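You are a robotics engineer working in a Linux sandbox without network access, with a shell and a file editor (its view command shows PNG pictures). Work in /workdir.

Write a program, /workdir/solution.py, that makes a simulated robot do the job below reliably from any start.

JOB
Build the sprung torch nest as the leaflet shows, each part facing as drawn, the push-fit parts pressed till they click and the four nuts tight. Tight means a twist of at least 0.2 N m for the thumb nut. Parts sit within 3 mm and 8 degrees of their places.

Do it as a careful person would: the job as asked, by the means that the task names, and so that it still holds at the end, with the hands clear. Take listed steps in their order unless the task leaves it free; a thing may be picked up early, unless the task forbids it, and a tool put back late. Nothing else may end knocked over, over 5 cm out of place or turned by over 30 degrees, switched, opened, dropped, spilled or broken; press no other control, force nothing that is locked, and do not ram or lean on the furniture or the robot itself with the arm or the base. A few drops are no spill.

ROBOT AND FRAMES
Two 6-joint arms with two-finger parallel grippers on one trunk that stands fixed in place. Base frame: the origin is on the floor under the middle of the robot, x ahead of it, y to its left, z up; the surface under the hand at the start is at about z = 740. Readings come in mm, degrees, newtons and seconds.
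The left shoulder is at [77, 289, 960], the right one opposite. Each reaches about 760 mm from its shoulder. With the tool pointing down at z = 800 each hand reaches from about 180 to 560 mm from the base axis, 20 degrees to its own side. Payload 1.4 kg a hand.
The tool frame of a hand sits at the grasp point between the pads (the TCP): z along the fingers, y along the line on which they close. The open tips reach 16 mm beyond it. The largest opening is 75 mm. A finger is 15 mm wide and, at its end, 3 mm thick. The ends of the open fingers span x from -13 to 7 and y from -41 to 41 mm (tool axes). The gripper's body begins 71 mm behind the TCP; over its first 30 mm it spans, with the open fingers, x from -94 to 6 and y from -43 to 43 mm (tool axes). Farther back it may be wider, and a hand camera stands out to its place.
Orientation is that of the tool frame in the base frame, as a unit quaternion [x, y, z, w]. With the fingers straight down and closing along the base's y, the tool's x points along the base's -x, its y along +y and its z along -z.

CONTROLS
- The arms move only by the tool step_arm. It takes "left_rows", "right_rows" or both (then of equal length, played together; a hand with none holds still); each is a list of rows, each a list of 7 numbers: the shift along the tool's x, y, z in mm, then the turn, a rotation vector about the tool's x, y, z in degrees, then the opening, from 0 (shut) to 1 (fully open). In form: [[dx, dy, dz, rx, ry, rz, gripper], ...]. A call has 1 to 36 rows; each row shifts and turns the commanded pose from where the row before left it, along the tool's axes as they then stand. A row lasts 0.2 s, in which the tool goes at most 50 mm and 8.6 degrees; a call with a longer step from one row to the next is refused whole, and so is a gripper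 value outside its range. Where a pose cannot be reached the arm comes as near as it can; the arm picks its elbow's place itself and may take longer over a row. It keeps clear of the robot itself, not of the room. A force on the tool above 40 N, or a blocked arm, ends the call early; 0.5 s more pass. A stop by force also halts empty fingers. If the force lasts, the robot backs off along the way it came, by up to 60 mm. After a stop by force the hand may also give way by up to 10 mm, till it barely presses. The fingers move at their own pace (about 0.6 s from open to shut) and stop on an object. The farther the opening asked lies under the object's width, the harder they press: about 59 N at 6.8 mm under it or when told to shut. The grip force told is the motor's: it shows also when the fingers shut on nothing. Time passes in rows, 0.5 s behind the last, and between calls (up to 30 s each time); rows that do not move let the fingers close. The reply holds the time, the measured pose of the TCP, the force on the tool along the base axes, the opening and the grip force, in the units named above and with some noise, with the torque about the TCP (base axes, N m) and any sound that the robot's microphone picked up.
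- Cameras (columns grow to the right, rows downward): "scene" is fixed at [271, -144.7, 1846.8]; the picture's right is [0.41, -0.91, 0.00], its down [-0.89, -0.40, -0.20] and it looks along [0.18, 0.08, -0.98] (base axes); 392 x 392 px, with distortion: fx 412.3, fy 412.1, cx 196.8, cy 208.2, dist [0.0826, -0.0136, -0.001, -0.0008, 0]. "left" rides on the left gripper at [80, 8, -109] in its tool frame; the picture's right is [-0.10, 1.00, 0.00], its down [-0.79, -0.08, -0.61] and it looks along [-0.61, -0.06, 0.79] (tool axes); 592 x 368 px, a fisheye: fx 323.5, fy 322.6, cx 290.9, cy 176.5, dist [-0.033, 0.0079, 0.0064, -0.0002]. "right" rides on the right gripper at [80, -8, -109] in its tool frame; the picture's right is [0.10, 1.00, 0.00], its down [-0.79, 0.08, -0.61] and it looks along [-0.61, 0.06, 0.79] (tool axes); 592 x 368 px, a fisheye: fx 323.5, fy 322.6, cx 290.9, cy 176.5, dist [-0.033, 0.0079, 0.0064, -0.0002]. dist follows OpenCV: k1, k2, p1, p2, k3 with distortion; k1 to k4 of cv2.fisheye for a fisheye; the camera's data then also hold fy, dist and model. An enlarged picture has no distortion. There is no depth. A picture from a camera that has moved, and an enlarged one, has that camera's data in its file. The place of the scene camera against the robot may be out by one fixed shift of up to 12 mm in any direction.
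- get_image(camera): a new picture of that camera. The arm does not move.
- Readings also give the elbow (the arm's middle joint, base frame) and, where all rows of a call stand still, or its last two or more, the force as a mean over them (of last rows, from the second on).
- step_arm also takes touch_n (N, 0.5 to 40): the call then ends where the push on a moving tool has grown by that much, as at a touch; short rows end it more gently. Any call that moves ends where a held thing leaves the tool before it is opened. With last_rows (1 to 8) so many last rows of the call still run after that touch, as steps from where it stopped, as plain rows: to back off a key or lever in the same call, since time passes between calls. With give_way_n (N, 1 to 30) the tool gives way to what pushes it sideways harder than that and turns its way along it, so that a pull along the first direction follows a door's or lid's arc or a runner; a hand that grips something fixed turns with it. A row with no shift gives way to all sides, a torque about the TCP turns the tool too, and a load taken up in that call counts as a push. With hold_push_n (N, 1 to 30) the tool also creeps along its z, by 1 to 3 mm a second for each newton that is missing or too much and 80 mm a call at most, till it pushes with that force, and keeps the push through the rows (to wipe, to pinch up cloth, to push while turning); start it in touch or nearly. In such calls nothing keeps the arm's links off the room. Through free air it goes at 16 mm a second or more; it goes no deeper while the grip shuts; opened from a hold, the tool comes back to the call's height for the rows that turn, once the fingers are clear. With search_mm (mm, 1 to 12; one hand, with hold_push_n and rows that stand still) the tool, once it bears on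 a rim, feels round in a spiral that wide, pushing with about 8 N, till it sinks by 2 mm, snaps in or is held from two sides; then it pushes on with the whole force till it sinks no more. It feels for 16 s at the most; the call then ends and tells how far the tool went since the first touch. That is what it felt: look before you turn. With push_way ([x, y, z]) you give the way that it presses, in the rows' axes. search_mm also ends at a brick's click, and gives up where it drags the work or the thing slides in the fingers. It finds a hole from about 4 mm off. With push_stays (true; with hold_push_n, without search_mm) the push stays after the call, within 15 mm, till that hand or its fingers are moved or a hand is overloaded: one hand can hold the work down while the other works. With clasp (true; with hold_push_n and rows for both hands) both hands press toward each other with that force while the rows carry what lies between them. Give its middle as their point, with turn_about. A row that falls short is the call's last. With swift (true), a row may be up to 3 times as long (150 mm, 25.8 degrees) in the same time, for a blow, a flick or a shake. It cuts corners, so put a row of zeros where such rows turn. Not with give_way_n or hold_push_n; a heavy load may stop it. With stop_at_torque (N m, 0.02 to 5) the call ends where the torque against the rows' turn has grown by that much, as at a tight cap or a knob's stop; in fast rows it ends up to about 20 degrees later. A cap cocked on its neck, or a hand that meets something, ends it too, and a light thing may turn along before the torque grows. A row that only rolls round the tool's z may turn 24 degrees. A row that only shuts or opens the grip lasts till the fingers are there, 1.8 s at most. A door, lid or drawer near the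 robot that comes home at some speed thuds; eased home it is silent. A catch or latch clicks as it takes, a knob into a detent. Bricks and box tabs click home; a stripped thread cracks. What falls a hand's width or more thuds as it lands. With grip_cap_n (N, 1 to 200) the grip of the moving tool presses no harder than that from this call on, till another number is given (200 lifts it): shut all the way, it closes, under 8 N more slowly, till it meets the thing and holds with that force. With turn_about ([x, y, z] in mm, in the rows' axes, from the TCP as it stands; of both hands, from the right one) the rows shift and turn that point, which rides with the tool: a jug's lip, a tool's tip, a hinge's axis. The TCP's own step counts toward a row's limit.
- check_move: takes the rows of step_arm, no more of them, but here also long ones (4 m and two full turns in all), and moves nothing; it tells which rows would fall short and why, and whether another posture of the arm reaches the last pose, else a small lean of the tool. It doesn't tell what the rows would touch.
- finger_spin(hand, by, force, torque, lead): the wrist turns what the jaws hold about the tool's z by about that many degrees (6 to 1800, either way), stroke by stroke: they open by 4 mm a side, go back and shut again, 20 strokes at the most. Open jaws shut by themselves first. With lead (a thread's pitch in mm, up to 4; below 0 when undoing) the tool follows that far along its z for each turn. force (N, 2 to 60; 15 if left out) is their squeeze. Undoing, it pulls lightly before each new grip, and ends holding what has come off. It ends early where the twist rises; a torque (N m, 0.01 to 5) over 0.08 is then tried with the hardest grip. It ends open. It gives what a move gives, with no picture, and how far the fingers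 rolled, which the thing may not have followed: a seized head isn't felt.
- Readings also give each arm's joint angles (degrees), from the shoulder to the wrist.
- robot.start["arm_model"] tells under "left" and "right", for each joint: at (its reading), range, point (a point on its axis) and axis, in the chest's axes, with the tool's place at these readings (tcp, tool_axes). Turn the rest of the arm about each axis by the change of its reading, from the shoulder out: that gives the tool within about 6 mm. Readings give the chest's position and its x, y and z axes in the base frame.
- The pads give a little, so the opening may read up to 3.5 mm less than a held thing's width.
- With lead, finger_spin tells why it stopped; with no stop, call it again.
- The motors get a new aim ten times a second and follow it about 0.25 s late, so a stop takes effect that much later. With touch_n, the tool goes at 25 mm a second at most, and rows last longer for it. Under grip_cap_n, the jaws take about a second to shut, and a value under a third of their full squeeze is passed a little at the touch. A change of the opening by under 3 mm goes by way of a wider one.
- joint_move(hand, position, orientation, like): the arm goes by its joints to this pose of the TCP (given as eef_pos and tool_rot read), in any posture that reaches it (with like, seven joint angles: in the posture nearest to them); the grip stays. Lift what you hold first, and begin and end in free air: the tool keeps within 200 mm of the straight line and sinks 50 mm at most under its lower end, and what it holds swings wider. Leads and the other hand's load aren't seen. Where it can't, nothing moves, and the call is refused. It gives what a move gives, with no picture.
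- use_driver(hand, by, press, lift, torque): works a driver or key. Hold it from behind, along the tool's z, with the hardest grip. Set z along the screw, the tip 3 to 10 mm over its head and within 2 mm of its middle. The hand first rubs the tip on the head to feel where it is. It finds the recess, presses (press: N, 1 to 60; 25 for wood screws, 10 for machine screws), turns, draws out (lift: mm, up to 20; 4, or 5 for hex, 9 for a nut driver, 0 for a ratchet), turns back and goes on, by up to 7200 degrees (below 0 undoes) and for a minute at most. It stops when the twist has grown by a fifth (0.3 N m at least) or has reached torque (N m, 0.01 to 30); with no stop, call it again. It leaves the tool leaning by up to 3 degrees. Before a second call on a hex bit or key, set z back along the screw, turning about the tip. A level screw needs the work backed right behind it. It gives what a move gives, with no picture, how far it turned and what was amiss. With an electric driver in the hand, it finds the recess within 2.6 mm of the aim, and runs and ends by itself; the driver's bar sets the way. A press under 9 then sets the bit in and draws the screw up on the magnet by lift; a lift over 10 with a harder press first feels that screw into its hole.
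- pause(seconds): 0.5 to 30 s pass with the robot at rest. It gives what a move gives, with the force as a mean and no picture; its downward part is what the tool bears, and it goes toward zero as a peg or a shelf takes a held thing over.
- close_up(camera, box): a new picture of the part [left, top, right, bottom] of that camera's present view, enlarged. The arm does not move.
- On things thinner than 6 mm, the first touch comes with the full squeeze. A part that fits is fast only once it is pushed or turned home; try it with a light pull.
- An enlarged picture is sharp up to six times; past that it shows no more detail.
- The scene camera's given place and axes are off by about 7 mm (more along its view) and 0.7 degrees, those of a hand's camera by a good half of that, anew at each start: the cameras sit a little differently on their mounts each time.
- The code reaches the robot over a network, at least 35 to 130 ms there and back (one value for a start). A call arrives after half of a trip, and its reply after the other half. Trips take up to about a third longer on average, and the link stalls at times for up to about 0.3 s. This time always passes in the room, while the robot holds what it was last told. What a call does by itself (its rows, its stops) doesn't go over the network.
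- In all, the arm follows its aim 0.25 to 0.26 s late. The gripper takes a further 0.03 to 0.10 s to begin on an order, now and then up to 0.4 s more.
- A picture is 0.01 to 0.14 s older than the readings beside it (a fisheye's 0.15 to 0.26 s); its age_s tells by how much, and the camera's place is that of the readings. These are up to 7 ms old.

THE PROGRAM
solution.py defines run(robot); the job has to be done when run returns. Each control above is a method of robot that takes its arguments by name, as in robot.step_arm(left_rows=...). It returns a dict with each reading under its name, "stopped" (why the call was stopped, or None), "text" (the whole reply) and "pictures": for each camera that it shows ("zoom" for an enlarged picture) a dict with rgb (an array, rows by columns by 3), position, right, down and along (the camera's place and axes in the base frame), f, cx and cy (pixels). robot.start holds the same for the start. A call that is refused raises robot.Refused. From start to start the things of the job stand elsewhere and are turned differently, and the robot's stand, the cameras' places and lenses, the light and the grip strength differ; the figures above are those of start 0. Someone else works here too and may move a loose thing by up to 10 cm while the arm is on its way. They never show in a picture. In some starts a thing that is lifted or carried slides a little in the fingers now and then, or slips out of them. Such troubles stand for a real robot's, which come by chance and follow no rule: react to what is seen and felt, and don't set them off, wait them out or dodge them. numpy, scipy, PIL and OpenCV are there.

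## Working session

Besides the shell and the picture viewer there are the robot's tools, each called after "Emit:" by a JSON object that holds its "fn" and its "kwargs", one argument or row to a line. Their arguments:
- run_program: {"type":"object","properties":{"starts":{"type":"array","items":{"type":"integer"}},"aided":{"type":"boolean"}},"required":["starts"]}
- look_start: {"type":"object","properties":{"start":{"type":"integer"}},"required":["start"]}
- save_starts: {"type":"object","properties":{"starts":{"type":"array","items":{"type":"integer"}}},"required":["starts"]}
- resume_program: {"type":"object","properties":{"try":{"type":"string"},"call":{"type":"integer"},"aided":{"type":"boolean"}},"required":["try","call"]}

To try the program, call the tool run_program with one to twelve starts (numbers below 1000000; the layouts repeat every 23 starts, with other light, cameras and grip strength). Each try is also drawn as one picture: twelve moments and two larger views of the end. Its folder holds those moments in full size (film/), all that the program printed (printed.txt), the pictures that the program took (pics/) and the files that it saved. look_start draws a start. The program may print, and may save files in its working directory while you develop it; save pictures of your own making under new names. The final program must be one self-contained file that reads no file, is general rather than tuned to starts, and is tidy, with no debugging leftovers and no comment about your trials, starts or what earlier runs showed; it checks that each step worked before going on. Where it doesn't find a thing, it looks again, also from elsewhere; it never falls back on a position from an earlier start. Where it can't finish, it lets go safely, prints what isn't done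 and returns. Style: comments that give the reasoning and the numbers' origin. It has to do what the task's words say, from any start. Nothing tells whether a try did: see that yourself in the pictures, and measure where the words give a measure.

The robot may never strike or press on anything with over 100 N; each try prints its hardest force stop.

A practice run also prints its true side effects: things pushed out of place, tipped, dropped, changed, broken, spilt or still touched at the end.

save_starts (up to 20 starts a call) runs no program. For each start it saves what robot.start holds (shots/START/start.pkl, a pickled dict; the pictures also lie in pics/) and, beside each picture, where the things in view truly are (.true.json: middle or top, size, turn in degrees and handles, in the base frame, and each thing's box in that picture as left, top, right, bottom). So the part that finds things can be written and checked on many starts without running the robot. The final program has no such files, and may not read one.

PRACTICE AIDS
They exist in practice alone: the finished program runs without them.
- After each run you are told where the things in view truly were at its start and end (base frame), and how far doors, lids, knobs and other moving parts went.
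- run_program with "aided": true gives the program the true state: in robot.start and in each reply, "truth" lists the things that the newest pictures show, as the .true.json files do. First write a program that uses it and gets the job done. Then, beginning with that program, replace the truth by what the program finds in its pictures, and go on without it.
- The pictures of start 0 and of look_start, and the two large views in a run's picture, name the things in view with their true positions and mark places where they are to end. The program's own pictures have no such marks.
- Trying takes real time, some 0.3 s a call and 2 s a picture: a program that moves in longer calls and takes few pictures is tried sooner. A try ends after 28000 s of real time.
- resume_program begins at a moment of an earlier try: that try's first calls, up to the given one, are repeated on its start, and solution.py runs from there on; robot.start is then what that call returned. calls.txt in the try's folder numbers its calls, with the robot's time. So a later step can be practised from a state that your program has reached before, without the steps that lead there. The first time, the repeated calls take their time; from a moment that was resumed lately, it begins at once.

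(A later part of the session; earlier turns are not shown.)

```bash
cd /workdir; cat src/80_work.py
```

```text
# ---------------------------------------------------------------- picking and fitting

TIGHT = 0.42


class Job:
    def __init__(self, robot):
        self.robot, self.belief = robot, Belief()
        self.arms = [Arm(robot, side, self.belief) for side in ("left", "right")]
        self.bench = Bench(self.arms, self.belief)
        self.eyes = Eyes(robot, self.arms, self.bench, self.go)
        self.held = self.grip = None

    def go(self, arm, goal, opening=None):
        """Takes one hand to goal over the things on the bench, once the other is out of the way."""
        for other in self.arms:
            if other is not arm and norm(other.tool()[:3, 3] - parking(other.side)[:3, 3]) > 40:
                other.glide(self.bench.route(other, parking(other.side), other.opening))
        opening = arm.opening if opening is None else opening
        path = self.bench.route(arm, goal, arm.width if self.held else max(opening, arm.width), self.held, self.grip)
        arm.glide(path, opening)

    def pick(self, thing, seat):
        """Looks at a thing from the grasp that the plan gives, till plan and picture agree, and lifts it."""
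        kind, bench = thing.kind, self.bench
        for _ in range(4):
            leg = bench.plan(thing, seat)
            arm = leg.arm
            opening = min(arm.FULL, leg.width + 2 * bench.PLAY_OPEN + kind.radius * math.sin(math.radians(abs(leg.skew))) * (kind is not PLATE))
            log('leg', kind.name, arm.side, 'last' if leg.last else leg.end[:2, 3], describe(arm, thing.T @ leg.grasp), describe(arm, (self.belief.base() if leg.last else np.eye(4)) @ leg.end @ leg.grasp))  #D
            goal = thing.T @ pose(yaw=leg.skew) @ leg.grasp
            back = goal[:3, 0] * [1, 1, 0]
            hover = shifted(goal, UP * (bench.HOVER + (0 if thing.looked_at else 8)) + 8 * unit(back))
            if arm.miss(hover) > 16:
                self.go(arm, hover, min(arm.FULL, opening + 14))
            before, known = thing.T, thing.looked_at
            if not self.eyes.locate(arm, thing):
                raise Missing(f"the {kind.name} is not where it was seen")
            if norm(thing.T[:3, 3] - before[:3, 3]) < 10 and (known or not kind.faced):
                break
        goal = thing.T @ pose(yaw=leg.skew) @ leg.grasp
        arm.glide(arm.line(shifted(goal, UP * 12 + 7 * unit(back)), 8), opening)
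        arm.glide(arm.line(goal, 3))
        log('  at grasp', mmdeg(inv(goal) @ arm.tool()), (arm.tool() - goal)[:3, 3])  #D
        if arm.miss(goal) > 2.2:
            arm.glide(arm.line(shifted(goal, UP * 4 + 5 * unit(back)), 4))
            arm.glide(arm.line(goal, 1.5))
            log('  at grasp', mmdeg(inv(goal) @ arm.tool()), (arm.tool() - goal)[:3, 3])  #D
        if kind is PLATE:               # its socket's wall is only 6 mm high, so the tips go right down beside it
            arm.follow(arm.line(shifted(goal, -3 * UP), 1), force=-2 * UP)
            log('  at grasp', mmdeg(inv(goal) @ arm.tool()), (arm.tool() - goal)[:3, 3])  #D
        arm.set_opening(0)
        log('  width', arm.width, leg.width)  #D
        if abs(arm.width + 1.5 - leg.width) > 3.5:
            raise Trouble(f"the fingers did not close on the {kind.name}")
        self.held, self.grip = thing, inv(arm.tool()) @ thing.T @ pose(yaw=leg.skew)
        self.grip[1, 3] = inv(leg.grasp)[1, 3]          # the pads have centred it
        if kind is PLATE:
            arm.weight, arm.burden = PLATE_WEIGHT, self.grip[:3, 3]
            arm.ease()
        return leg

    def release(self, arm, fitted, T):
        thing, self.held = self.held, None
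        thing.fitted, thing.T, arm.weight = fitted, T, 0.0
        arm.ease()
        arm.set_opening(min(arm.FULL, arm.width + 1.5 + 2 * self.bench.PLAY_RELEASE))

    def put_down(self, leg):
        arm, thing = leg.arm, self.held
        self.go(arm, shifted(leg.end @ inv(self.grip), UP * 14))
        self.grip = self.eyes.in_hand(arm, thing, self.grip)
        if self.grip is None:
            raise Slipped(f"the {thing.kind.name} is not between the fingers")
        goal = leg.end @ inv(self.grip)
        arm.follow(arm.line(shifted(goal, -UP * 4), 3), force=-(3 + arm.weight) * UP)
        T = arm.tool() @ self.grip
        log('  put down', mmdeg(inv(leg.end) @ T))  #D
        self.release(arm, False, pose(T[:3, 3], yaw=yaw_of(T)))

    def fit(self, leg, seat):
        arm, thing, kind = leg.arm, self.held, self.held.kind
        spot = apply(seat, [(0, 0, kind.depth), (0, 0, max(0, kind.depth - 20))])

        def tool_at(height):
            return self.belief.base() @ shifted(leg.end, UP * height) @ inv(self.grip)

        def offset():
            return inv(leg.end) @ inv(self.belief.base()) @ arm.tool() @ self.grip

        def miss():
            off = offset()
            return norm(off[:2, 3]), off[2, 3] - kind.depth, math.degrees(norm(unturn(off)))

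        def look(touching):
            _, self.grip = self.eyes.sight(arm, spot, thing, self.grip, touching)
            log('  seen', mmdeg(offset()), 'clear', round(miss()[1], 1), arm.sounds)  #D
            return miss()

        def point():
            return (arm.tool() @ self.grip)[:3, 3]

        def rests(clear):
            """It lies on the mouth, which tells its distance from the camera better than its size does."""
            ray = unit(point() - arm.camera()[:3, 3])
            step = (np.clip(clear, -1.0, 0.0) - clear) * ray[2] / (ray[2] ** 2 + 0.1)
            self.grip = inv(arm.tool()) @ shifted(arm.tool() @ self.grip, step * ray)
            log('  rests', round(step, 1))  #D

        self.go(arm, tool_at(kind.depth + 12))
        arm.sounds.clear()
        last, pecks = "hover", 0
        for _ in range(18):
            aside, clear, askew = look(last != "hover")
            if last != "hover" and (arm.sounds or aside < 6 and clear < -min(5.5, 0.65 * kind.depth)):
                break
            if last == "peck" and (aside < 1.2 or aside < 4 and clear < -1.2):      # caught in the chamfer, perhaps
                log('  harder')  #D
                arm.follow(arm.line(shifted(arm.tool(), -UP * min(7, kind.depth + clear)), 1.5), force=-7 * UP)
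                last = "push"
                continue
            if last != "hover" and aside < 6 and clear < 4:
                rests(clear)
                aside, clear, askew = miss()
            if aside > 7 or askew > 2.2 or not -3 < clear < 16:
                if clear < 4:
                    arm.glide(arm.line(shifted(arm.tool(), UP * (7 - clear)), 3))
                arm.glide(arm.line(tool_at(kind.depth + 8), 2))
                last = "hover"
            else:
                log('  peck')  #D
                arm.peck(point(), (tool_at(kind.depth) @ self.grip)[:3, 3], (3, 2, 4)[pecks % 3], 4)
                last, pecks = "peck", pecks + 1
        else:
            raise Trouble(f"the {kind.name} does not go on")
        if kind is PLATE:
            # The bushes' chamfers take up only 1.5 mm, so the holes are centred on the posts before it rests.
            arm.glide(arm.line(tool_at(5), 3))
            for _ in range(5):
                look(True)
                corners = np.c_[POSTS, np.zeros(4)]
                worst = np.linalg.norm((apply(offset(), corners) - corners)[:, :2], axis=1).max()
                log('  worst %.1f' % worst)  #D
                if worst < 1.1:
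                    break
                arm.trim(tool_at(4), point())
            down = np.linalg.solve(arm.rates(point())[:, arm.FINE], -UP)
            arm.creep(np.outer(np.linspace(0, offset()[2, 3] + 2, 12), down), np.r_[np.zeros(8), np.linspace(0, arm.weight, 4)])
        elif not arm.sounds:
            arm.follow(arm.line(tool_at(-1), 4 if kind.depth > 20 else 2), force=-3 * UP)
            log('  down', mmdeg(offset()), arm.reply[arm.side + '_wrist_force'], arm.sounds)  #D
        for force in (7, 11, 15, 19, 23) if kind.clicks else (7, 11, 14) if kind is BUSH else ():
            try:
                if arm.sounds or not arm.press(point(), force):
                    break
            except Stopped:             # the jolt as a part goes home can trip the force limit
                log('  jolt')  #D
            log('  pressed', force, mmdeg(offset()), arm.reply[arm.side + '_wrist_force'], arm.sounds)  #D
        arm.weight = 0.0
        arm.ease()
        look(True)
        log('  SEATED', kind.name, mmdeg(offset()), arm.sounds)  #D
        self.release(arm, True, seat.copy())
        arm.glide(arm.line(shifted(arm.tool(), UP * 14), 7), min(arm.FULL, arm.opening + 8))
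        self.eyes.examine(arm, thing)

    def screw(self, nut):
        """Runs a nut down and tightens it. Few posts are in reach of an upright hand, so the wrist's own
        spin won't do: the leaning hand swings round the post instead."""
        arm, tilt, headings = self.bench.plan_strokes(nut)
        opening, span = NUT.widths[0] + 2 * self.bench.PLAY_TURN, headings[0] - headings[-1]

        def tools():
            return np.array([self.bench.where(nut) @ grasp(3.5, h, tilt) for h in headings])

        def twist():
            reply = arm.reply
            lever = (arm.tool() - self.bench.where(nut))[:3, 3] / 1000
            return reply[arm.side + "_moment"][2] + np.cross(lever, reply[arm.side + "_wrist_force"])[2]

        log('strokes', arm.side, tilt, headings[0], headings[-1])  #D
        self.go(arm, shifted(tools()[0], UP * 16), opening)
        for stroke in range(int(4500 / span)):
            if stroke % 4 == 0:
                off = self.eyes.examine(arm, nut)
                if off is None:
                    raise Missing("the thumb nut is not on its post")
                nut.T[2, 3] += off[2, 3]
                arm.glide(arm.line(tools()[0], 3))
            arm.set_opening(0)
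            if abs(arm.width + 1.5 - NUT.widths[0]) > 3.5:
                raise Trouble("the fingers did not close on the thumb nut")
            path = arm.joints(tools())
            step = len(path) if nut.T[2, 3] > NUT_HOME + 1.3 else 2
            for k in range(1, len(path), step):
                arm.follow(path[k:k + step], force=-2 * UP)
                log('  twist %.2f' % twist(), stroke, k, round(nut.T[2, 3], 1), arm.width, arm.reply[arm.side + '_wrist_force'], arm.reply[arm.side + '_moment'], mmdeg(inv(tools()[:k + step][-1]) @ arm.tool()), arm.sounds, spy(self, twist()))  #D
                if twist() > TIGHT:
                    break
            tight = twist() > TIGHT
            arm.ease()
            arm.set_opening(opening)
            nut.T[2, 3] = max(NUT_HOME, nut.T[2, 3] - PITCH * span / 360)
            if tight:
                break
            arm.glide(arm.joints(tools())[-2::-1])
        else:
            raise Trouble("the thumb nut does not come tight")
        arm.glide(arm.line(shifted(arm.tool(), UP * 16), 8))
        self.eyes.examine(arm, nut)

    def install(self, kind, seat):
        for _ in range(6):
            target = (self.belief.base() @ seat)[:3, 3]
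            thing = min(self.bench.loose(kind), key=lambda t: norm(t.T[:3, 3] - target))
            try:
                leg = self.pick(thing, seat)
            except Missing:
                self.eyes.survey_again()
                continue
            if leg.last:
                self.fit(leg, seat)
                if kind is NUT:
                    self.screw(thing)
                return
            self.put_down(leg)
```

```bash
cd /workdir; cat src/10_geom.py src/20_shape.py src/25_parts.py
```

```text
import itertools
import math

import cv2
import numpy as np
from scipy.spatial import ConvexHull
from scipy.spatial.transform import Rotation

cv2.setNumThreads(1)

TABLE = 740.0                       # height of the bench, from the task
UP = np.array([0.0, 0.0, 1.0])


# ---------------------------------------------------------------- poses (4 x 4, mm)

def turn(v):
    """Rotation matrix of a rotation vector in radians."""
    return cv2.Rodrigues(np.asarray(v, float))[0]


def unturn(R):
    """Rotation vector in radians of a rotation matrix."""
    return Rotation.from_matrix(R[:3, :3]).as_rotvec()


def pose(p=(0, 0, 0), R=None, yaw=0.0):
    T = np.eye(4)
    T[:3, :3] = turn(UP * math.radians(yaw)) if R is None else R
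    T[:3, 3] = p
    return T


def inv(T):
    return pose(-T[:3, :3].T @ T[:3, 3], T[:3, :3].T)


def apply(T, P):
    return np.asarray(P, float) @ T[:3, :3].T + T[:3, 3]


def nudge(x):
    """Pose of six numbers: a shift, then a rotation vector."""
    return pose(x[:3], turn(x[3:]))


def six(T):
    return np.r_[T[:3, 3], unturn(T)]


def shifted(T, d):
    return pose(T[:3, 3] + d, T[:3, :3])


def yaw_of(T):
    return math.degrees(math.atan2(T[1, 0], T[0, 0]))


def lean_of(T):
    return math.degrees(math.acos(np.clip(T[2, 2], -1, 1)))


def wrap(a, period=360.0):
    return (a + period / 2) % period - period / 2


def unit(v):
    return v / np.maximum(np.linalg.norm(v, axis=-1, keepdims=True), 1e-9)


def norm(v):
    return float(np.linalg.norm(v))


def attitude(heading, tilt):
    """Tool axes with the closing line level: the camera looks toward heading, and the
    fingers swing from straight down by tilt toward that heading (degrees)."""
    return turn(UP * math.radians(heading)) @ turn([0, -math.radians(tilt), 0]) @ np.diag([-1.0, 1, -1])
# ---------------------------------------------------------------- shapes

class Shape:
    """A rigid thing as convex solids, which hide and obstruct, and the edges that a picture shows.
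    An edge's tone says whether its inner side is brighter (1), darker (-1) or either (0)."""
    STEP = 0.4                      # mm between edge points, one pixel of a hand camera at the fingers

    def __init__(self):
        self.solids, self.skins, self.sides = [], [], []    # planes and surface points of each solid; flanks
        self.edges = np.zeros((0, 11))          # point, direction, inward, tone, weight
        self.prisms = []                        # x, y, half length, half width, rounding, top

    def hull(self, points):
        points = np.array(points, float)
        self.solids.append(np.unique(np.round(ConvexHull(points).equations, 5), axis=0))
        if len(points) <= 8:                    # a fisheye bends long edges, so corners alone won't do
            points = np.vstack([np.linspace(a, b, 7) for a, b in itertools.combinations(points, 2)])
        self.skins.append(points)
        return self

    def block(self, x0, x1, y0, y1, z0, z1):
        self.prisms.append(((x0 + x1) / 2, (y0 + y1) / 2, (x1 - x0) / 2, (y1 - y0) / 2, 0, z1))
        return self.hull(list(itertools.product((x0, x1), (y0, y1), (z0, z1))))

    def drum(self, r, z0, z1, x=0.0, y=0.0, weight=1.0):
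        a = np.arange(16) * math.pi / 8
        if weight:
            self.sides.append((x, y, r, z0, z1, weight))
        self.prisms.append((x, y, 0, 0, r, z1))
        return self.hull([(x + r * c, y + r * s, z) for c, s in zip(np.cos(a), np.sin(a)) for z in (z0, z1)])

    def sleeve(self, inner, outer, top, weight=1.0):
        """A hollow drum, made of twelve staves."""
        for a in np.arange(12) * math.pi / 6:
            self.hull([(r * math.cos(b), r * math.sin(b), z) for r in (inner + 0.8, outer)
                       for b in (a - 0.01, a + 0.54) for z in (0, top)])
        self.sides.append((0, 0, outer, 0, top, weight))
        self.prisms.append((0, 0, 0, 0, outer, top))
        return self

    def _add(self, P, D, N, tone, weight):
        rest = np.tile([tone, weight], (len(P), 1))
        self.edges = np.vstack([self.edges, np.c_[P, np.broadcast_to(D, P.shape), np.broadcast_to(N, P.shape), rest]])
        return self

    def line(self, a, b, inward=(0, 0, 0), tone=0, weight=1.0, trim=1.0):
        a, b = np.array(a, float), np.array(b, float)
        s = np.arange(trim, norm(b - a) - trim, self.STEP)[:, None]
        return self._add(a + s * unit(b - a), unit(b - a), inward, tone, weight)

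    def loop(self, xy, z, tone=0, weight=1.0, trim=1.0, inward=None):
        """A level outline through corners given anticlockwise."""
        for a, b in zip(xy, xy[1:] + xy[:1]):
            self.line((*a, z), (*b, z), inward or unit(np.array([a[1] - b[1], b[0] - a[0], 0.0])), tone, weight, trim)
        return self

    def circle(self, r, z, x=0.0, y=0.0, tone=0, weight=1.0):
        a = np.linspace(0, 2 * math.pi, int(2 * math.pi * r / self.STEP), endpoint=False)
        out = np.c_[np.cos(a), np.sin(a), 0 * a]
        return self._add([x, y, z] + r * out, np.cross(UP, out), -out, tone, weight)

    def roller(self, r, x, z, y0, y1, weight=1.0):
        """A drum that lies along y, with the rims of both its ends."""
        a = np.linspace(0, 2 * math.pi, 64, endpoint=False)
        out = np.c_[np.cos(a), 0 * a, np.sin(a)]
        for y in (y0, y1):
            self._add([x, y, z] + r * out, np.cross([0, 1, 0], out), -out, 0, weight)
        self.prisms.append((x, (y0 + y1) / 2, r, (y1 - y0) / 2, 0, z + r))
        return self.hull(np.vstack([[x, y, z] + r * out[::4] for y in (y0, y1)]))

    def casing(self, hx, hy, top):
        """A box with all its edges; highlights blur those of its top."""
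        self.block(-hx, hx, -hy, hy, 0, top).loop(rect(hx, hy), top, trim=1.5, weight=0.6)
        for x, y in rect(hx, hy):
            self.line((x, y, 0), (x, y, top), trim=1.5)
        return self.loop(rect(hx, hy), 0, trim=1.5)

    def join(self, other, z):
        """Adds another shape, raised by z."""
        self.solids += [np.c_[planes[:, :3], planes[:, 3] - z * planes[:, 2]] for planes in other.solids]
        self.skins += [skin + UP * z for skin in other.skins]
        self.sides += [(x, y, r, z0 + z, z1 + z, weight) for x, y, r, z0, z1, weight in other.sides]
        self.prisms += [(*prism[:5], prism[5] + z) for prism in other.prisms]
        self.edges = np.vstack([self.edges, other.edges + np.eye(11)[2] * z])
        return self

    def outline(self, eye):
        """All edges as seen from eye: the fixed ones and the flanks of the drums."""
        rows = [self.edges]
        for x, y, r, z0, z1, weight in self.sides:
            d = math.hypot(eye[0] - x, eye[1] - y)
            if d > 1.2 * r:
                z = np.arange(z0 + 0.8, z1 - 0.8, self.STEP)
                for side in (-1, 1):
                    a = math.atan2(eye[1] - y, eye[0] - x) + side * math.acos(r / d)
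                    c, s = math.cos(a), math.sin(a)
                    flank = np.tile([x + r * c, y + r * s, 0, 0, 0, 1, -c, -s, 0, 0, weight], (len(z), 1))
                    flank[:, 2] = z
                    rows.append(flank)
        return np.vstack(rows)

    def hides(self, eye, P, grow=-0.25):
        """Which points lie behind this shape, made larger by grow, as seen from eye."""
        out = np.zeros(len(P), bool)
        for planes in self.solids:
            start = planes[:, :3] @ eye + planes[:, 3] - grow
            rate = (P - eye) @ planes[:, :3].T
            t = -start / np.where(np.abs(rate) < 1e-9, 1e-9, rate)
            enter = np.where(rate < 0, t, 0).max(1)
            leave = np.where(rate >= 0, t, 1).min(1)
            out |= enter < np.minimum(leave, 1)
        return out


def rect(hx, hy, x=0.0, y=0.0):
    return [(x - hx, y - hy), (x + hx, y - hy), (x + hx, y + hy), (x - hx, y + hy)]


def gripper_shape(width):
    """The hand in the tool frame, as the hand cameras show it. A finger has a straight edge at
    x = 7 and a sloping back, and thickens from 2.5 mm at its tip to 24 mm at its root."""
    g = Shape()
    for s in (-1, 1):
        def at(x, thick, z):
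            return x, s * (width / 2 + thick), z

        def level(z, back, thick):
            return [at(x, t, z) for x in (7, back) for t in (0, thick)]
        g.hull(level(16, -6.5, 2.5) + level(-12, -29.5, 7.3))
        g.hull(level(-12, -29.5, 7.3) + level(-48, -60, 22.2) + level(-64, -92, 24))
        g.line(at(7, 2.5, 15), at(7, 7.3, -12), (0, -s, 0), -1).line(at(7, 7.3, -12), at(7, 22.2, -48), (0, -s, 0), -1)
        g.line(at(-7, 0, 15), at(-48.6, 1.9, -35), (1, 0, 0), -1)
        g.line(at(7, 0.5, 16), at(-6, 0, 16), (0, 0, -1), -1, 3, trim=0.5)
        g.line(at(7, 1.2, -5), at(7, 4.2, -55), weight=0.3)
    half = max(46, width / 2 + 24)
    return g.block(-94, 7, -half, half, -100, -58)


def hand_points(width):
    """Points on the hand's outside in the tool frame, to keep it off things."""
    P = []
    for z in np.r_[16:-12:-4, -12:-65:-6.5]:
        back = np.interp(z, (-64, -48, -12, 16), (-92, -60, -29.5, -6.5))
        thick = np.interp(z, (-64, -48, -12, 16), (24, 22.2, 7.3, 2.5))
        P += [(x, s * (width / 2 + t), z) for x in np.linspace(7, back, 3 + int(-back / 12)) for s in (-1, 1) for t in (0, thick)]
    across = np.linspace(-1, 1, 13) * max(46, width / 2 + 24)
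    P += [(x, y, -58) for x in np.linspace(-94, 7, 9) for y in across]
    P += [(x, y, z) for x in (-94, 7) for y in across for z in (-72, -86, -100)]
    P += [(x, y, -109) for x in range(10, 70, 8) for y in (-14, 0, 14)]                 # the camera's bracket
    P += [(80 + x, y, z - 109) for x in (-12, 0, 12) for y in (-20, -7, 7, 20) for z in (-18, -4, 8)]
    P += [(50 * math.cos(a) - 44, 50 * math.sin(a), z) for a in np.arange(12) * math.pi / 6 for z in range(-120, -290, -32)]
    return np.array(P, np.float32)
# ---------------------------------------------------------------- the kit

# Sizes in mm, measured on enlarged pictures of the parts. A part's frame lies in the middle of its
# underside, with the nest's axes: x to the right as seen from the front label, y to the back.
DECK, POST_TOP, PIN_TOP, POCKET_TOP = 17.7, 78.0, 29.7, 24.65
POSTS, PINS = rect(86, 34), [(-52, 0), (52, 0)]
SPRING_LENGTH, PLATE_THICKNESS = 30.0, 8.0
PLATE_WEIGHT = 4.3                  # N: 160 cubic cm of aluminium; the other parts weigh too little to matter


def socket(s, hx, hy, floor, top):
    """Adds a bright oblong wall that stands on a dark floor."""
    s.block(-hx, hx, -hy, hy, floor, top).loop(rect(hx, hy), top, weight=1.5)
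    for x, y in rect(hx, hy):
        s.line((x, y, floor), (x, y, top))
    return s.loop(rect(hx, hy), floor, tone=1, inward=(0, 0, 1))


def base_shape():
    outline = rect(109.7, 51.7)             # 220 by 104 with rounded edges, on feet
    s = Shape().block(-109.7, 109.7, -51.7, 51.7, 1.7, DECK - 0.4).loop(outline, DECK - 0.4, trim=3)
    s.loop(outline, 1.7, tone=-1, inward=(0, 0, 1), trim=3, weight=0.5)
    for x, y in outline:
        s.line((x, y, 1.7), (x, y, DECK), trim=2, weight=0.5)
    for x, y in POSTS:                      # the thread begins at 59.5
        s.drum(4, DECK, 60, x, y).drum(3.85, 60, POST_TOP - 2.5, x, y, weight=0.5).circle(2.96, POST_TOP, x, y, weight=3)
        s.circle(4, DECK, x, y).circle(3.9, 59.5, x, y, weight=2)
    for x, y in PINS:
        s.drum(3, DECK, PIN_TOP - 1.2, x, y).circle(2.2, PIN_TOP, x, y).circle(3, DECK, x, y)
    return socket(s, 17.27, 10.32, DECK, POCKET_TOP)


def plate_shape():
    t = PLATE_THICKNESS
    s = Shape().block(-100, -22, -48, 48, 0, t).block(22, 100, -48, 48, 0, t).block(-22, 22, -26, 26, 0, t)
    half = [(-100, -48), (-22, -48), (-22, -26), (22, -26), (22, -48), (100, -48)]
    rim = half + [(-x, -y) for x, y in half]
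    s.loop(rim, t, trim=3, weight=0.7).loop(rim, 0, trim=3, weight=0.5)
    for x, y in POSTS:
        s.circle(6.3, t, x, y, weight=0.5)
    for x, r, top in ((-52, 16.64, 21), (52, 22.45, 15.05)):
        s.drum(r, t, top - 1.6, x).circle(r - 0.8, top, x, tone=1).circle(r, t, x, tone=1)
    return socket(s, 16.8, 23.35, t, 13.95)


def switch_shape():
    s = Shape().casing(14, 7, 18).roller(3.12, 11, 26, -3, 3, weight=2)
    return s.block(-14, 9, -2.5, 2.5, 21.5, 22.6).loop(rect(11.5, 2.5, -2.5), 22.6)


def sensor_shape():
    return Shape().casing(13, 19.5, 18).roller(5, 0, 11, -28.6, -19.5).circle(1.8, 18.3, -9.2, -15)


def buffer_shape():
    return Shape().drum(9, 0.6, 23.8).circle(8, 25, weight=0.7).circle(9, 1).circle(3.2, 25, weight=2)


def spring_shape():
    s = Shape().drum(9.5, 0, SPRING_LENGTH, weight=0.3).circle(9.5, 0.3)
    return s.circle(9.45, SPRING_LENGTH).circle(4.8, SPRING_LENGTH, weight=2)


def bush_shape():
    s = Shape().drum(11, 8, 15.2).drum(5.95, 1.2, 8, weight=0.5)
    return s.circle(10.55, 16.05).circle(11, 8).circle(4.27, 15.6).circle(4.8, -0.3, weight=0.5)


def nut_shape():
    s = Shape().drum(13, 6, 14.5).drum(8, 0, 6, weight=0.3)
    return s.circle(12.4, 15).circle(13, 6, weight=0.5).circle(4.35, 15, weight=2)


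def ring_shape():
    return Shape().sleeve(22.3, 26, 20).circle(26, 20).circle(26, 0).circle(23, 20).circle(22.3, 0)


def tube_shape():
    return Shape().sleeve(16.7, 19.9, 113, weight=0.5).circle(19.9, 113).circle(19.9, 0).circle(16.7, 113)


TILTS = np.array([-10, 0, 10, 18, 25, 30, 35, 40, 45, 50, 53, 56, 60, 70, 80])
HEADINGS = np.arange(0, 360, 10)
PINCH = np.array([2.0, 0, 13])          # this point of the tool lies on a held part's axis


def grasp(low, heading, tilt):
    """The tool's pose in a part's frame, with the lowest corner of a fingertip at the height low."""
    R = attitude(heading, tilt)
    drop = -((np.array([[7, 0, 16], [-6.5, 0, 16]]) - PINCH) @ R.T)[:, 2].min()
    return pose(UP * (low + drop) - R @ PINCH, R)


class Kind:
    """A sort of part.
    hue: its colour's direction from the bench's in degrees (see likeness), None for white.
    spots, level: where the leaflet puts it, in the base's frame.
    depth: how far above that level it first meets its post or socket.
    width: between the pads; one number for a round part, else two, for a grasp across its x and its y.
    low: how far the fingertips stay above its underside, to clear the socket's rim.
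    faced: whether the leaflet says which way it faces."""

    def __init__(self, name, shape, hue, spots, level, depth, width, low, faced=False, clicks=False):
        self.name, self.shape, self.hue, self.depth, self.low = name, shape, hue, depth, low
        self.faced, self.clicks = faced, clicks
        self.seats = [pose((x, y, level)) for x, y in spots]
        self.round = np.isscalar(width)
        self.widths = np.array([width if self.round else np.nan if h % 90 else width[int(h % 180 == 0)] for h in HEADINGS], float)
        self.grasps = np.array([[grasp(low, h, t) for h in HEADINGS] for t in TILTS])
        skin = np.vstack(shape.skins)
        self.radius, self.height = np.hypot(skin[:, 0], skin[:, 1]).max(), skin[:, 2].max()


MIDDLE, RESTING = [(0, 0)], DECK + SPRING_LENGTH
UPPER_DECK = RESTING + PLATE_THICKNESS
BASE, NEST = base_shape(), base_shape().join(plate_shape(), RESTING)
SWITCH = Kind("limit switch", switch_shape(), -155, MIDDLE, DECK, POCKET_TOP - DECK, (28, 14), 11, faced=True, clicks=True)
BUFFER = Kind("stop buffer", buffer_shape(), -50, PINS, DECK, PIN_TOP - DECK, 18, 8, clicks=True)
RED = Kind("red spring", spring_shape(), 0, [p for p in POSTS if p[0] < 0], DECK, POST_TOP - DECK, 19, 10)
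BLUE = Kind("blue spring", spring_shape(), 115, [p for p in POSTS if p[0] > 0], DECK, POST_TOP - DECK, 19, 10)
PLATE = Kind("plate", plate_shape(), None, MIDDLE, RESTING, POST_TOP - RESTING, (33.4, 47), 8.3, faced=True)
BUSH = Kind("guide bush", bush_shape(), None, POSTS, RESTING, POST_TOP - RESTING, 22, 10.3)
NUT = Kind("thumb nut", nut_shape(), -73, POSTS, POST_TOP - 6, 6, 26, 6)       # as it sits before the thread takes it
SENSOR = Kind("sensor", sensor_shape(), -83, MIDDLE, UPPER_DECK, 6, (26, 48.1), 10.5, faced=True, clicks=True)
SENSOR.grasps[:, HEADINGS % 180 == 0, 1, 3] -= 4.55        # lengthwise, one pad bears on the connector's end
RING = Kind("ring", ring_shape(), 174, [(52, 0)], UPPER_DECK, 7, 52, 8, clicks=True)
TUBE = Kind("tube", tube_shape(), None, [(-52, 0)], UPPER_DECK, 13, 39.8, 80, faced=True, clicks=True)
LEAFLET = [SWITCH, BUFFER, RED, BLUE, PLATE, BUSH, NUT, SENSOR, RING, TUBE]      # the order of its steps
NUT_HOME, PITCH = RESTING + 16, 1.25         # the nut ends on its bush; M8 thread
```

```bash
cd /workdir; cat src/50_arm.py src/60_world.py
```

```text
# ---------------------------------------------------------------- driving a soft arm

class Trouble(Exception):
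    """A step did not work out; the message says what was seen or felt."""


class Missing(Trouble):
    """A thing is not where it was seen."""


class Stopped(Trouble):
    """The robot ended a move early."""


class Slipped(Trouble):
    """The held part has left the fingers."""


def blend(A, B, s):
    """The pose at the share s of the straight way from A to B."""
    return pose(A[:3, 3] + s * (B[:3, 3] - A[:3, 3]), A[:3, :3] @ turn(s * unturn(inv(A) @ B)))


def heard(reply):
    return [line[6:].strip() for line in reply["text"].splitlines() if line.startswith("heard:")]


class Arm(Limb):
    """Each joint is a spring behind dry friction: it trails its command by a fixed angle in the
    way that it last moved, and bends under load. The commands make up for both."""
    DRAG = np.radians([0.25, 0.8, 0.5, 0.35, 0.3, 0.25])    # command less reading in slow free moves
    LEAST = np.radians([0.025, 0.03, 0.04, 0.06, 0.08, 0.15])   # turns that shift the tool by 0.25 mm
    JITTER = np.r_[[0.55] * 3, np.radians([0.1] * 3)]        # scatter of where a call ends
    STIFF = np.array([80e3, 80e3, 80e3, 10e3, 10e3, 10e3])  # N mm a radian, from pressing on the bench
    FINE = [1, 3, 4]                                        # shoulder and wrist; the elbow moves in jerks of 4 mm
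    FULL = 75.0                                             # the largest opening

    def __init__(self, robot, side, belief):
        super().__init__(side, robot.start, belief)
        self.robot, self.reply = robot, robot.start
        self.aim, self.way = self.q.copy(), np.zeros(6)
        self.trail = np.r_[np.zeros(6), self.DRAG]          # each joint's bias and drag, as learnt so far
        self.doubt = np.diag(np.r_[np.radians([0.15] * 6), 0.3 * self.DRAG] ** 2)
        self.opening = self.width = min(self.FULL, robot.start[side + "_gripper_width"])
        self.bend = np.zeros(6)                             # the part of the command that bears a load
        self.weight, self.burden = 0.0, np.zeros(3)         # of a heavy part, in N, and its place in the tool's frame
        self.sounds = []

    def sag(self, q):
        """How far the part in the hand bends each joint."""
        if not self.weight:
            return np.zeros(6)
        T, J = self.links.chain(q)
        return J.T @ np.r_[UP, np.cross(T[:3, :3] @ self.burden, UP)] * self.weight / self.STIFF

    def take(self, reply):
        q = self.links.solve(self.read_pose(reply))
        self.belief.fade(self, norm(q - self.q))
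        self.reply, self.q, self.width = reply, q, reply[self.side + "_gripper_width"]

    def send(self, aims, openings, **options):
        """Plays joint commands, one a row; a step beyond a row's 50 mm or 8.6 degrees is split."""
        rows, ends = [], []
        A = self.links.chain(self.aim)[0]
        for aim, opening in zip(aims, openings):
            start, step = ends[-1] if ends else self.aim, six(inv(A) @ self.links.chain(aim)[0])
            parts = math.ceil(max(norm(step[:3]) / 46, math.degrees(norm(step[3:])) / 8, 1e-9))
            for k in range(1, parts + 1):
                ends.append(start + (aim - start) * k / parts)
                B = self.links.chain(ends[-1])[0]
                step, A = six(inv(A) @ B), B
                rows.append([*step[:3].tolist(), *np.degrees(step[3:]).tolist(), float(opening) / self.FULL])
        for i in range(0, len(rows), 36):
            reply = self.robot.step_arm(**{self.side + "_rows": rows[i:i + 36]}, **options)
            self.aim, self.opening = ends[i:i + 36][-1], rows[i:i + 36][-1][6] * self.FULL
            self.take(reply)
            self.sounds += heard(reply)
            if reply["stopped"]:
                self.aim, self.bend = self.q.copy(), np.zeros(6)
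                raise Stopped(reply["stopped"])
            if "out of reach" in reply["text"]:
                # The command stays where the arm got to, which only the reading tells.
                self.aim, self.bend = self.q + self.trail[:6] + self.way * self.trail[6:], np.zeros(6)
                raise Trouble(f"the {self.side} arm fell short")

    def commands(self, path, force=(0, 0, 0), torque=(0, 0, 0), start=None):
        """Commands that lead the joints along a path, while the tool comes to exert a force and torque."""
        aims, last, aim = [], (self.q if start is None else start).copy(), self.aim - self.bend
        bend, before = self.links.chain(path[-1])[1].T @ np.r_[force, torque] / self.STIFF, self.bend - self.sag(last)
        for k, q in enumerate(path, 1):
            goes = np.abs(q - last) > self.LEAST
            self.way = np.where(goes, np.sign(q - last), self.way)
            aim = np.where(goes, q + self.trail[:6] + self.way * self.trail[6:], aim)
            last = np.where(goes, q, last)
            aims.append(aim + self.sag(q) + before + (bend - before) * k / len(path))
        self.bend = bend + self.sag(path[-1])
        return aims

    def follow(self, path, opening=None, **load):
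        """Moves through joint readings, one a row, while pressing on something."""
        aims = self.commands(path, **load)
        self.send(aims, [self.opening if opening is None else opening] * len(aims))

    def glide(self, path, opening=None):
        """The same in free air, where the joints' trailing is learnt anew. They are left in the middle
        of their friction, so that none of them lets go later."""
        before, aims = self.q, self.commands(path)
        aims += [aims[-1], aims[-1], path[-1] + self.trail[:6] + self.bend]
        self.send(aims, [self.opening if opening is None else opening] * len(aims))
        self.learn_trail(aims[-2] - self.bend, before, np.vstack([before, path])[-5:][0])
        self.way = np.zeros(6)

    def learn_trail(self, aim, before, recent):
        """A Kalman step from the joints that were sliding when the move ended."""
        self.doubt[:6, :6] += np.diag((0.2 * self.DRAG) ** 2) * min(1, 0.1 + norm(self.q - before))
        slid = (self.q - recent) * self.way > 3 * self.LEAST
        H = np.c_[np.eye(6), np.diag(self.way)][slid]
        spread = np.linalg.pinv(self.links.chain(self.q)[1])[slid] * self.JITTER
        noise = spread @ spread.T + np.diag((0.15 * self.DRAG[slid]) ** 2)
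        gain = self.doubt @ H.T @ np.linalg.inv(H @ self.doubt @ H.T + noise)
        self.trail += gain @ ((aim - self.q)[slid] - H @ self.trail)
        self.doubt -= gain @ H @ self.doubt

    def trim(self, goal, P):
        """A small, exact move toward goal, as far as it goes without the elbow. The place of the point P and
        the turn about the vertical count most: a lean of 1 degree weighs as much as 0.7 mm."""
        T, use = self.tool(), [0, 1, 3, 4, 5]
        J = np.vstack([self.rates(P), self.links.chain(self.q)[1][3:]])[:, use]
        weights = np.array([1, 1, 0.6, 40, 40, 90])
        q = self.q.copy()
        q[use] += np.linalg.lstsq(J * weights[:, None], weights * np.r_[apply(goal @ inv(T), P) - P, unturn(goal @ inv(T))], rcond=None)[0]
        self.glide(np.array([q]))

    def creep(self, turns, forces):
        """Turns only the fine joints, from where they stand, while pressing down with these forces.
        A joint that has been still for three rows rests in the middle of its friction."""
        steps = np.zeros((len(turns), 6))
        steps[:, self.FINE] = turns
        moves = np.sign(np.diff(steps, axis=0, prepend=0))
        for k in (1, 2):
            moves[1:] = np.where(moves[1:] == 0, moves[:-1], moves[1:])
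        bends = self.sag(self.q) - np.outer(forces, self.links.chain(self.q)[1][2] / self.STIFF)
        self.way, self.bend = moves[-1], bends[-1]
        self.send(self.q + steps + self.trail[:6] + moves * self.trail[6:] + bends, [self.opening] * len(steps))

    def peck(self, P, mouth, sway, force):
        """Sets the point P down just short of mouth, wipes it outward with about 1 N and a sway to
        both sides, so that it drops in where it passes the mouth, and presses it on with force."""
        rates, out = self.rates(P)[:, self.FINE], unit((P - self.links.foot) * [1, 1, 0])
        down = np.array([-1 / rates[2, 0], 0, 0])           # a millimetre of the shoulder's arc
        land = np.linalg.solve(rates, mouth - 1.5 * out - P)
        clear = min(land[0] / down[0], P[2] - mouth[2])
        lift = max(5, 4 - clear) if clear < 2.5 else 0
        aimed, borne = land * [0, 1, 1] - lift * down, land + 4 * down
        turns = [*np.linspace(0 * down, -lift * down, 4)[[1, 2, 3, 3] if lift else []]]
        turns += [*np.linspace(-lift * down, aimed, 3)[[1, 2, 2]], *np.linspace(aimed, borne, 3 + int((borne - aimed)[0] / down[0] / 2.2))[1:]]
        k = np.arange(1, 29)[:, None]
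        wipe = out * 3 * np.minimum(k / 20, 1) + np.cross(UP, out) * sway * np.sin(k * math.pi / 4) - UP * np.maximum(k / 28, (k - 18) / 2.5)
        turns += [*(borne + np.linalg.solve(rates, wipe.T).T)]
        self.creep(turns, force * np.clip(np.arange(-len(turns), 0) / 7 + 1.2, 0, 1))

    def press(self, P, force):
        """Presses the point P down, a little along the fingers, which spares the soft wrist.
        False, with nothing done, if a joint would bend by over 8 degrees: at 10 the robot calls it blocked."""
        way = unit(0.6 * self.tool()[:3, 2] - UP)
        arm = P - self.tool()[:3, 3]
        if np.abs(self.rates(P).T @ way * force / self.STIFF).max() > math.radians(8):
            return False
        self.follow([self.q] * 4, force=force * way, torque=np.cross(arm, force * way))
        return True

    def rates(self, P):
        """How a point of the room that rides with the tool moves with each joint, mm a radian."""
        J = self.links.chain(self.q)[1]
        return J[:3] + np.cross(J[3:].T, P - self.tool()[:3, 3]).T

    def line(self, goal, pace, start=None):
        """Joints along the straight way of the tool to goal, pace mm a row."""
        start = self.tool() if start is None else start
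        step = six(inv(start) @ goal)
        n = math.ceil(max(norm(step[:3]), 300 * norm(step[3:]), 1e-9) / pace)
        return self.joints(np.array([blend(start, goal, k / n) for k in range(1, n + 1)]))

    def miss(self, goal):
        """How far the tool is from goal, with half a finger's length of leverage on its turn."""
        step = six(inv(self.tool()) @ goal)
        return norm(step[:3]) + 30 * norm(step[3:])

    def set_opening(self, opening):
        self.send([self.aim], [opening])

    def ease(self):
        """Takes the load off the joints where they stand, so that the hand won't jump when it lets go."""
        self.bend, self.way = self.sag(self.q), np.zeros(6)
        self.send([self.q + self.trail[:6] + self.bend], [self.opening])
# ---------------------------------------------------------------- the bench, and plans to move things on it

class Thing:
    """A part. Its pose T is in the room's frame while it is loose, and in the base's once it is fitted."""

    def __init__(self, kind, T):
        self.kind, self.T, self.fitted = kind, T, False
        self.looked_at = False          # till then its place is rough and its facing unknown


class Leg:
    """One carry: the arm, its pose in the part's frame, the opening that the part takes up, the turn
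    that the closing fingers give the part, and its pose at the end, in the base's frame if this is the last."""

    def __init__(self, arm, grasp, width, skew, end, last):
        self.arm, self.grasp, self.width, self.skew, self.end, self.last = arm, grasp, width, skew, end, last


def parking(side):
    """High beside the shoulder, where a resting hand is out of the other's way."""
    return pose((300, 270 if side == "left" else -270, 990), attitude(0, 8))


def excess(x, scale):
    return (np.maximum(x, 0) / scale) ** 2


class Bench:
    PLAY_OPEN, PLAY_RELEASE = 6.0, 3.5      # mm between a pad and the part, before a grasp and after it
    PLAY_TURN = 8.0                         # the same while the open hand swings back round a nut
    HOVER = 22.0                            # mm above a grasp from where the part is looked at

    def __init__(self, arms, belief):
        self.arms, self.belief = arms, belief
        self.things, self.strangers = [], []
        self.fence = None

    def where(self, thing):
        return self.belief.base() @ thing.T if thing.fitted else thing.T

    def loose(self, kind):
        return [t for t in self.things if t.kind is kind and not t.fitted]

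    def nest(self):
        """The base's shape, with the plate once the four bushes have centred that."""
        return NEST if sum(t.kind is BUSH and t.fitted for t in self.things) == 4 else BASE

    def standing(self, skip=None):
        """Shape and pose of everything on the bench."""
        nest = self.nest()
        return [(nest, self.belief.base())] + [(t.kind.shape, self.where(t)) for t in self.things + self.strangers
                                               if t is not skip and not (t.kind is PLATE and nest is NEST)]

    def fence_in(self):
        """Walls and other people's things lie outside the outline of the kit and the shoulders."""
        P = [arm.links.foot[:2] for arm in self.arms]
        for shape, T in [(BASE, self.belief.base())] + [(t.kind.shape, self.where(t)) for t in self.things]:
            P += list(apply(T, np.vstack(shape.skins)[::5])[:, :2])
        self.fence = ConvexHull(np.array(P)).equations.astype(np.float32)

    def beyond(self, P):
        return (P[..., :2] @ self.fence[:, :2].T + self.fence[:, 2]).max(-1)

    def gaps(self, P, skip=None, far=30.0):
        """Each point's distance from the bench and from what stands on it, up to far. Things count as
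        solid down to the bench, so the way straight up from a free place is free too."""
        flat = P.reshape(-1, 3)
        gap = np.minimum(flat[:, 2] - TABLE, far)
        for shape, T in self.standing(skip):
            prisms = np.array(shape.prisms)
            extent = (np.hypot(np.abs(prisms[:, 0]) + prisms[:, 2], np.abs(prisms[:, 1]) + prisms[:, 3]) + prisms[:, 4]).max() + far
            near = np.flatnonzero(flat[:, 2] < T[2, 3] + prisms[:, 5].max() + far)
            near = near[(np.abs(flat[near, :2] - T[:2, 3]) < extent).all(1)]
            X, Y, Z = apply(inv(T), flat[near]).T
            for x, y, hx, hy, r, top in prisms:
                aside = np.hypot(np.maximum(np.abs(X - x) - hx, 0), np.maximum(np.abs(Y - y) - hy, 0)) - r
                gap[near] = np.minimum(gap[near], np.hypot(np.maximum(aside, 0), np.maximum(Z - top, 0)))
        return gap.reshape(P.shape[:-1])

    def strain(self, arm, poses):
        """A cost for each tool pose from the arm's posture alone; infinite where it can't be taken."""
        q = arm.joints(poses)
        room, angles = Links.room(q), np.degrees(q)
        # A straight elbow places poorly, and the calibration holds best with the wrist near its middle.
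        cost = 1.5 * excess(12 - room, 12) + 3 * excess(50 - angles[..., 2], 40)
        cost += excess(np.abs(angles[..., 4]), 70) + excess(np.abs(angles[..., 5]), 150)
        other = parking("right" if arm.side == "left" else "left")[:2, 3]
        for point in ((0, 0, 0, 1), (80, 0, -109, 1), (-44, 0, -240, 1)):      # TCP, camera, wrist
            p = poses @ np.array(point)
            room = np.minimum(room, np.minimum(p[..., 0] - 185, np.linalg.norm(p[..., :2] - other, axis=-1) - 170))
        return np.where(room > 0, cost, np.inf)

    def crowding(self, poses, opening, skip):
        """A cost for each of a list of tool poses from how near the hand comes to things."""
        points = hand_points(opening)
        P = points @ poses[:, :3, :3].transpose(0, 2, 1).astype(np.float32) + poses[:, None, :3, 3].astype(np.float32)
        # The fingertips are placed to a millimetre or two, the rest of the hand is known less well.
        need = np.minimum(10, 0.06 * np.linalg.norm(points - PINCH, axis=1))
        gaps = self.gaps(P, skip, 18)
        spare = (gaps - need).min(1)
        cost = 2 * excess(7 - spare, 7) + 4 * excess(-spare, 2) + excess(self.beyond(P[:, ::7]).max(1) - 15, 12)
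        return np.where((gaps - 0.3 * need).min(1) > 0, cost, np.inf)

    def options(self, kind, T, rise, wanted=True, play=None, skip=None):
        """The cost of every wanted grasp [arm, tilt, heading] of a part at T, from which the hand also has
        to rise by so much. With play, the hand's room among the things counts too."""
        poses = T @ kind.grasps
        high = poses.copy()
        high[..., 2, 3] += rise
        cost = np.array([np.maximum(self.strain(arm, poses), self.strain(arm, high)) for arm in self.arms])
        cost = np.where(wanted, cost + excess(TILTS - 25, 30)[:, None] + excess(10 - TILTS, 20)[:, None], np.inf)
        widths = np.where(np.isnan(kind.widths), np.nanmin(kind.widths), kind.widths)
        for width in np.unique(widths) if play else ():
            pick = np.isfinite(cost).any(0) & (widths == width)
            if pick.any():
                cost[:, pick] += self.crowding(poses[pick], min(Arm.FULL, width + 2 * play), skip)
        return cost

    def plan(self, thing, seat):
        """The next carry that brings a loose thing to its seat: straight there if one grasp suits both
        ends well, else to a free spot where it can be taken anew, turned or by the other arm."""
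        kind, free = thing.kind, not (thing.kind.faced and thing.looked_at)
        allowed = np.isfinite(kind.widths) | free
        # Where the arm can't square up to a far box, the closing fingers turn the box to suit them.
        for skew in (0,) if kind.round or free else (0, 12, -12, 24, -24, 35, -35):
            play = self.PLAY_OPEN + kind.radius * math.sin(math.radians(abs(skew))) * (kind is not PLATE) / 2
            take = self.options(kind, thing.T @ pose(yaw=skew), self.HOVER, allowed, play, thing)
            if take.min() < 9:
                break
        if kind in (PLATE, SENSOR):     # their lengthwise grasps are the less sure
            take = take + 3 * (HEADINGS % 180 == 0) * (not free)
        give = self.options(kind, self.belief.base() @ seat, kind.depth + 15, allowed, self.PLAY_RELEASE, thing)
        direct = take + (give.min(2, keepdims=True) if free else give)
        a, t, h = np.unravel_index(direct.argmin(), direct.shape)
        twist = HEADINGS[give[a, t].argmin()] - HEADINGS[h] if free else 0
        cost, choice = direct.min(), (a, t, h, seat @ pose(yaw=twist), True)
        detour = 3.0                    # a second grasp costs time and is one more chance of a slip
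        if np.isfinite(take.min()) and cost > take.min() + give.min() + detour:
            staged, first = self.stage(thing, take, give, free)
            if staged + detour < cost:
                cost, choice = staged, first
        if not np.isfinite(cost):
            raise Trouble(f"no hand can bring the {kind.name} to its place")
        a, t, h, end, last = choice
        return Leg(self.arms[a], kind.grasps[t, h], kind.widths[h] if np.isfinite(kind.widths[h]) else np.nanmax(kind.widths), skew, end, last)

    def stage(self, thing, take, give, free):
        """The best carry to a free spot, with the cost of both carries."""
        kind = thing.kind
        ends = [c.min(2, keepdims=True) + 0 * HEADINGS if free else c for c in (take, give)]

        def both_legs(there):
            return (ends[0] + there).min() + (ends[1] + there).min()

        grid = np.array([(x, y, TABLE) for x in range(300, 580, 25) for y in range(-350, 351, 25)], float)
        spots = []
        for p, room in zip(grid, self.elbow_room(grid, thing)):
            if room > min(kind.radius, 50) + 12:
                there = self.options(kind, pose(p), self.HOVER)
                cramped = excess(kind.radius + 60 - room, 40) + norm(p - thing.T[:3, 3]) / 1000
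                spots += [(both_legs(np.roll(there, -k, 2)) + cramped, cramped, p, k) for k in range(1 if free else len(HEADINGS))]
        best, tried = (np.inf, None), 0
        for rough, cramped, p, k in sorted(spots, key=lambda s: s[0]):
            if rough >= best[0] or tried >= (25 if best[1] else 150):
                break
            T = pose(p, yaw=HEADINGS[k])
            if self.elbow_room(apply(T, kind.shape.edges[::12, :3]), thing).min() < 12:
                continue
            tried += 1
            there = self.options(kind, T, self.HOVER, np.isfinite(ends).any(0), self.PLAY_OPEN, thing)
            if both_legs(there) + cramped < best[0]:
                a, t, h = np.unravel_index((ends[0] + there).argmin(), there.shape)
                first = take[a, t].argmin() if free else h
                best = both_legs(there) + cramped, (a, t, first, T @ pose(yaw=HEADINGS[h] - HEADINGS[first]), False)
        return best

    def plan_strokes(self, nut):
        """The arm, the tilt and the headings, running clockwise, of the best stroke to turn a nut with."""
        top = self.where(nut)
        cost = np.maximum(*(self.options(NUT, shifted(top, -UP * down), 25, TILTS[:, None] <= 53, self.PLAY_TURN, nut) for down in (0, 10)))
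        best = (np.inf, None)
        for n in range(4, 16):
            windows = np.array([np.roll(cost, -k, 2) for k in range(n)])
            # Short strokes mean many new grips.
            score = windows.mean(0) + 0.3 * windows.max(0) + 50 / (n - 1)
            if score.min() < best[0]:
                a, t, h = np.unravel_index(score.argmin(), score.shape)
                best = score.min(), (self.arms[a], TILTS[t], HEADINGS[h] + np.linspace(10 * (n - 1), 0, 1 + math.ceil(10 * (n - 1) / 7.5)))
        if best[1] is None:
            raise Trouble("no hand has room to turn the thumb nut")
        return best[1]

    def elbow_room(self, P, skip):
        """How far each point lies, seen from above, from the other things and inside the fence."""
        room = -self.beyond(P) + 15
        for shape, T in self.standing(skip):
            X, Y, _ = apply(inv(T), P).T
            for x, y, hx, hy, r, _ in shape.prisms:
                room = np.minimum(room, np.hypot(np.maximum(np.abs(X - x) - hx, 0), np.maximum(np.abs(Y - y) - hy, 0)) - r)
        return room

    def route(self, arm, goal, opening, held=None, grip=None):
        """Joints, one set a row, that take the hand up, across at the lowest clear height and down to goal."""
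        points = hand_points(opening)
        if held:
            r, steps = held.kind.radius, np.linspace(-1, 1, 3 + int(held.kind.radius / 5))
            disc = [(r * x, r * y, z) for x in steps for y in steps for z in (0, held.kind.height) if math.hypot(x, y) <= 1]
            points = np.vstack([points, apply(grip, disc)])
        start, last = arm.tool(), arm.joints(goal[None])[0]
        if Links.room(last) < -2:
            raise Trouble(f"a pose is out of the {arm.side} arm's reach")
        for z in np.arange(min(start[2, 3], goal[2, 3]), TABLE + 330, 15):
            tops = [shifted(T, UP * max(0, z - T[2, 3])) for T in (start, goal)]
            a, b = np.clip(arm.joints(np.array(tops)), Links.LOW, Links.HIGH)
            way = max(norm(tops[1][:3, 3] - tops[0][:3, 3]), 330 * np.abs(b - a).max())
            poses = np.array([arm.tool(q) for q in np.linspace(a, b, 2 + int(way / 12))])
            # The arm cuts corners and sags on the way: it needs up to 20 mm more room between the ends.
            ends = np.minimum(np.arange(len(poses)), np.arange(len(poses))[::-1])
            if self.fence is None or (self.gaps(np.array([apply(T, points) for T in poses]), held).min(1) >= np.minimum(20, 4 + 5 * ends)).all():
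                break
        up = np.clip(arm.line(tops[0], 18), Links.LOW - 0.05, Links.HIGH + 0.05) if tops[0][2, 3] > start[2, 3] + 1 else np.zeros((0, 6))
        down = np.clip(arm.line(goal, 18, tops[1]), Links.LOW - 0.05, Links.HIGH + 0.05) if tops[1][2, 3] > goal[2, 3] + 1 else last[None]
        s = np.linspace(0, 1, 3 + int(way / (18 if arm.weight else 32)))[1:, None]
        return np.vstack([up, a + (b - a) * (s + s * s * (3 - 2 * s)) / 2, down])
```

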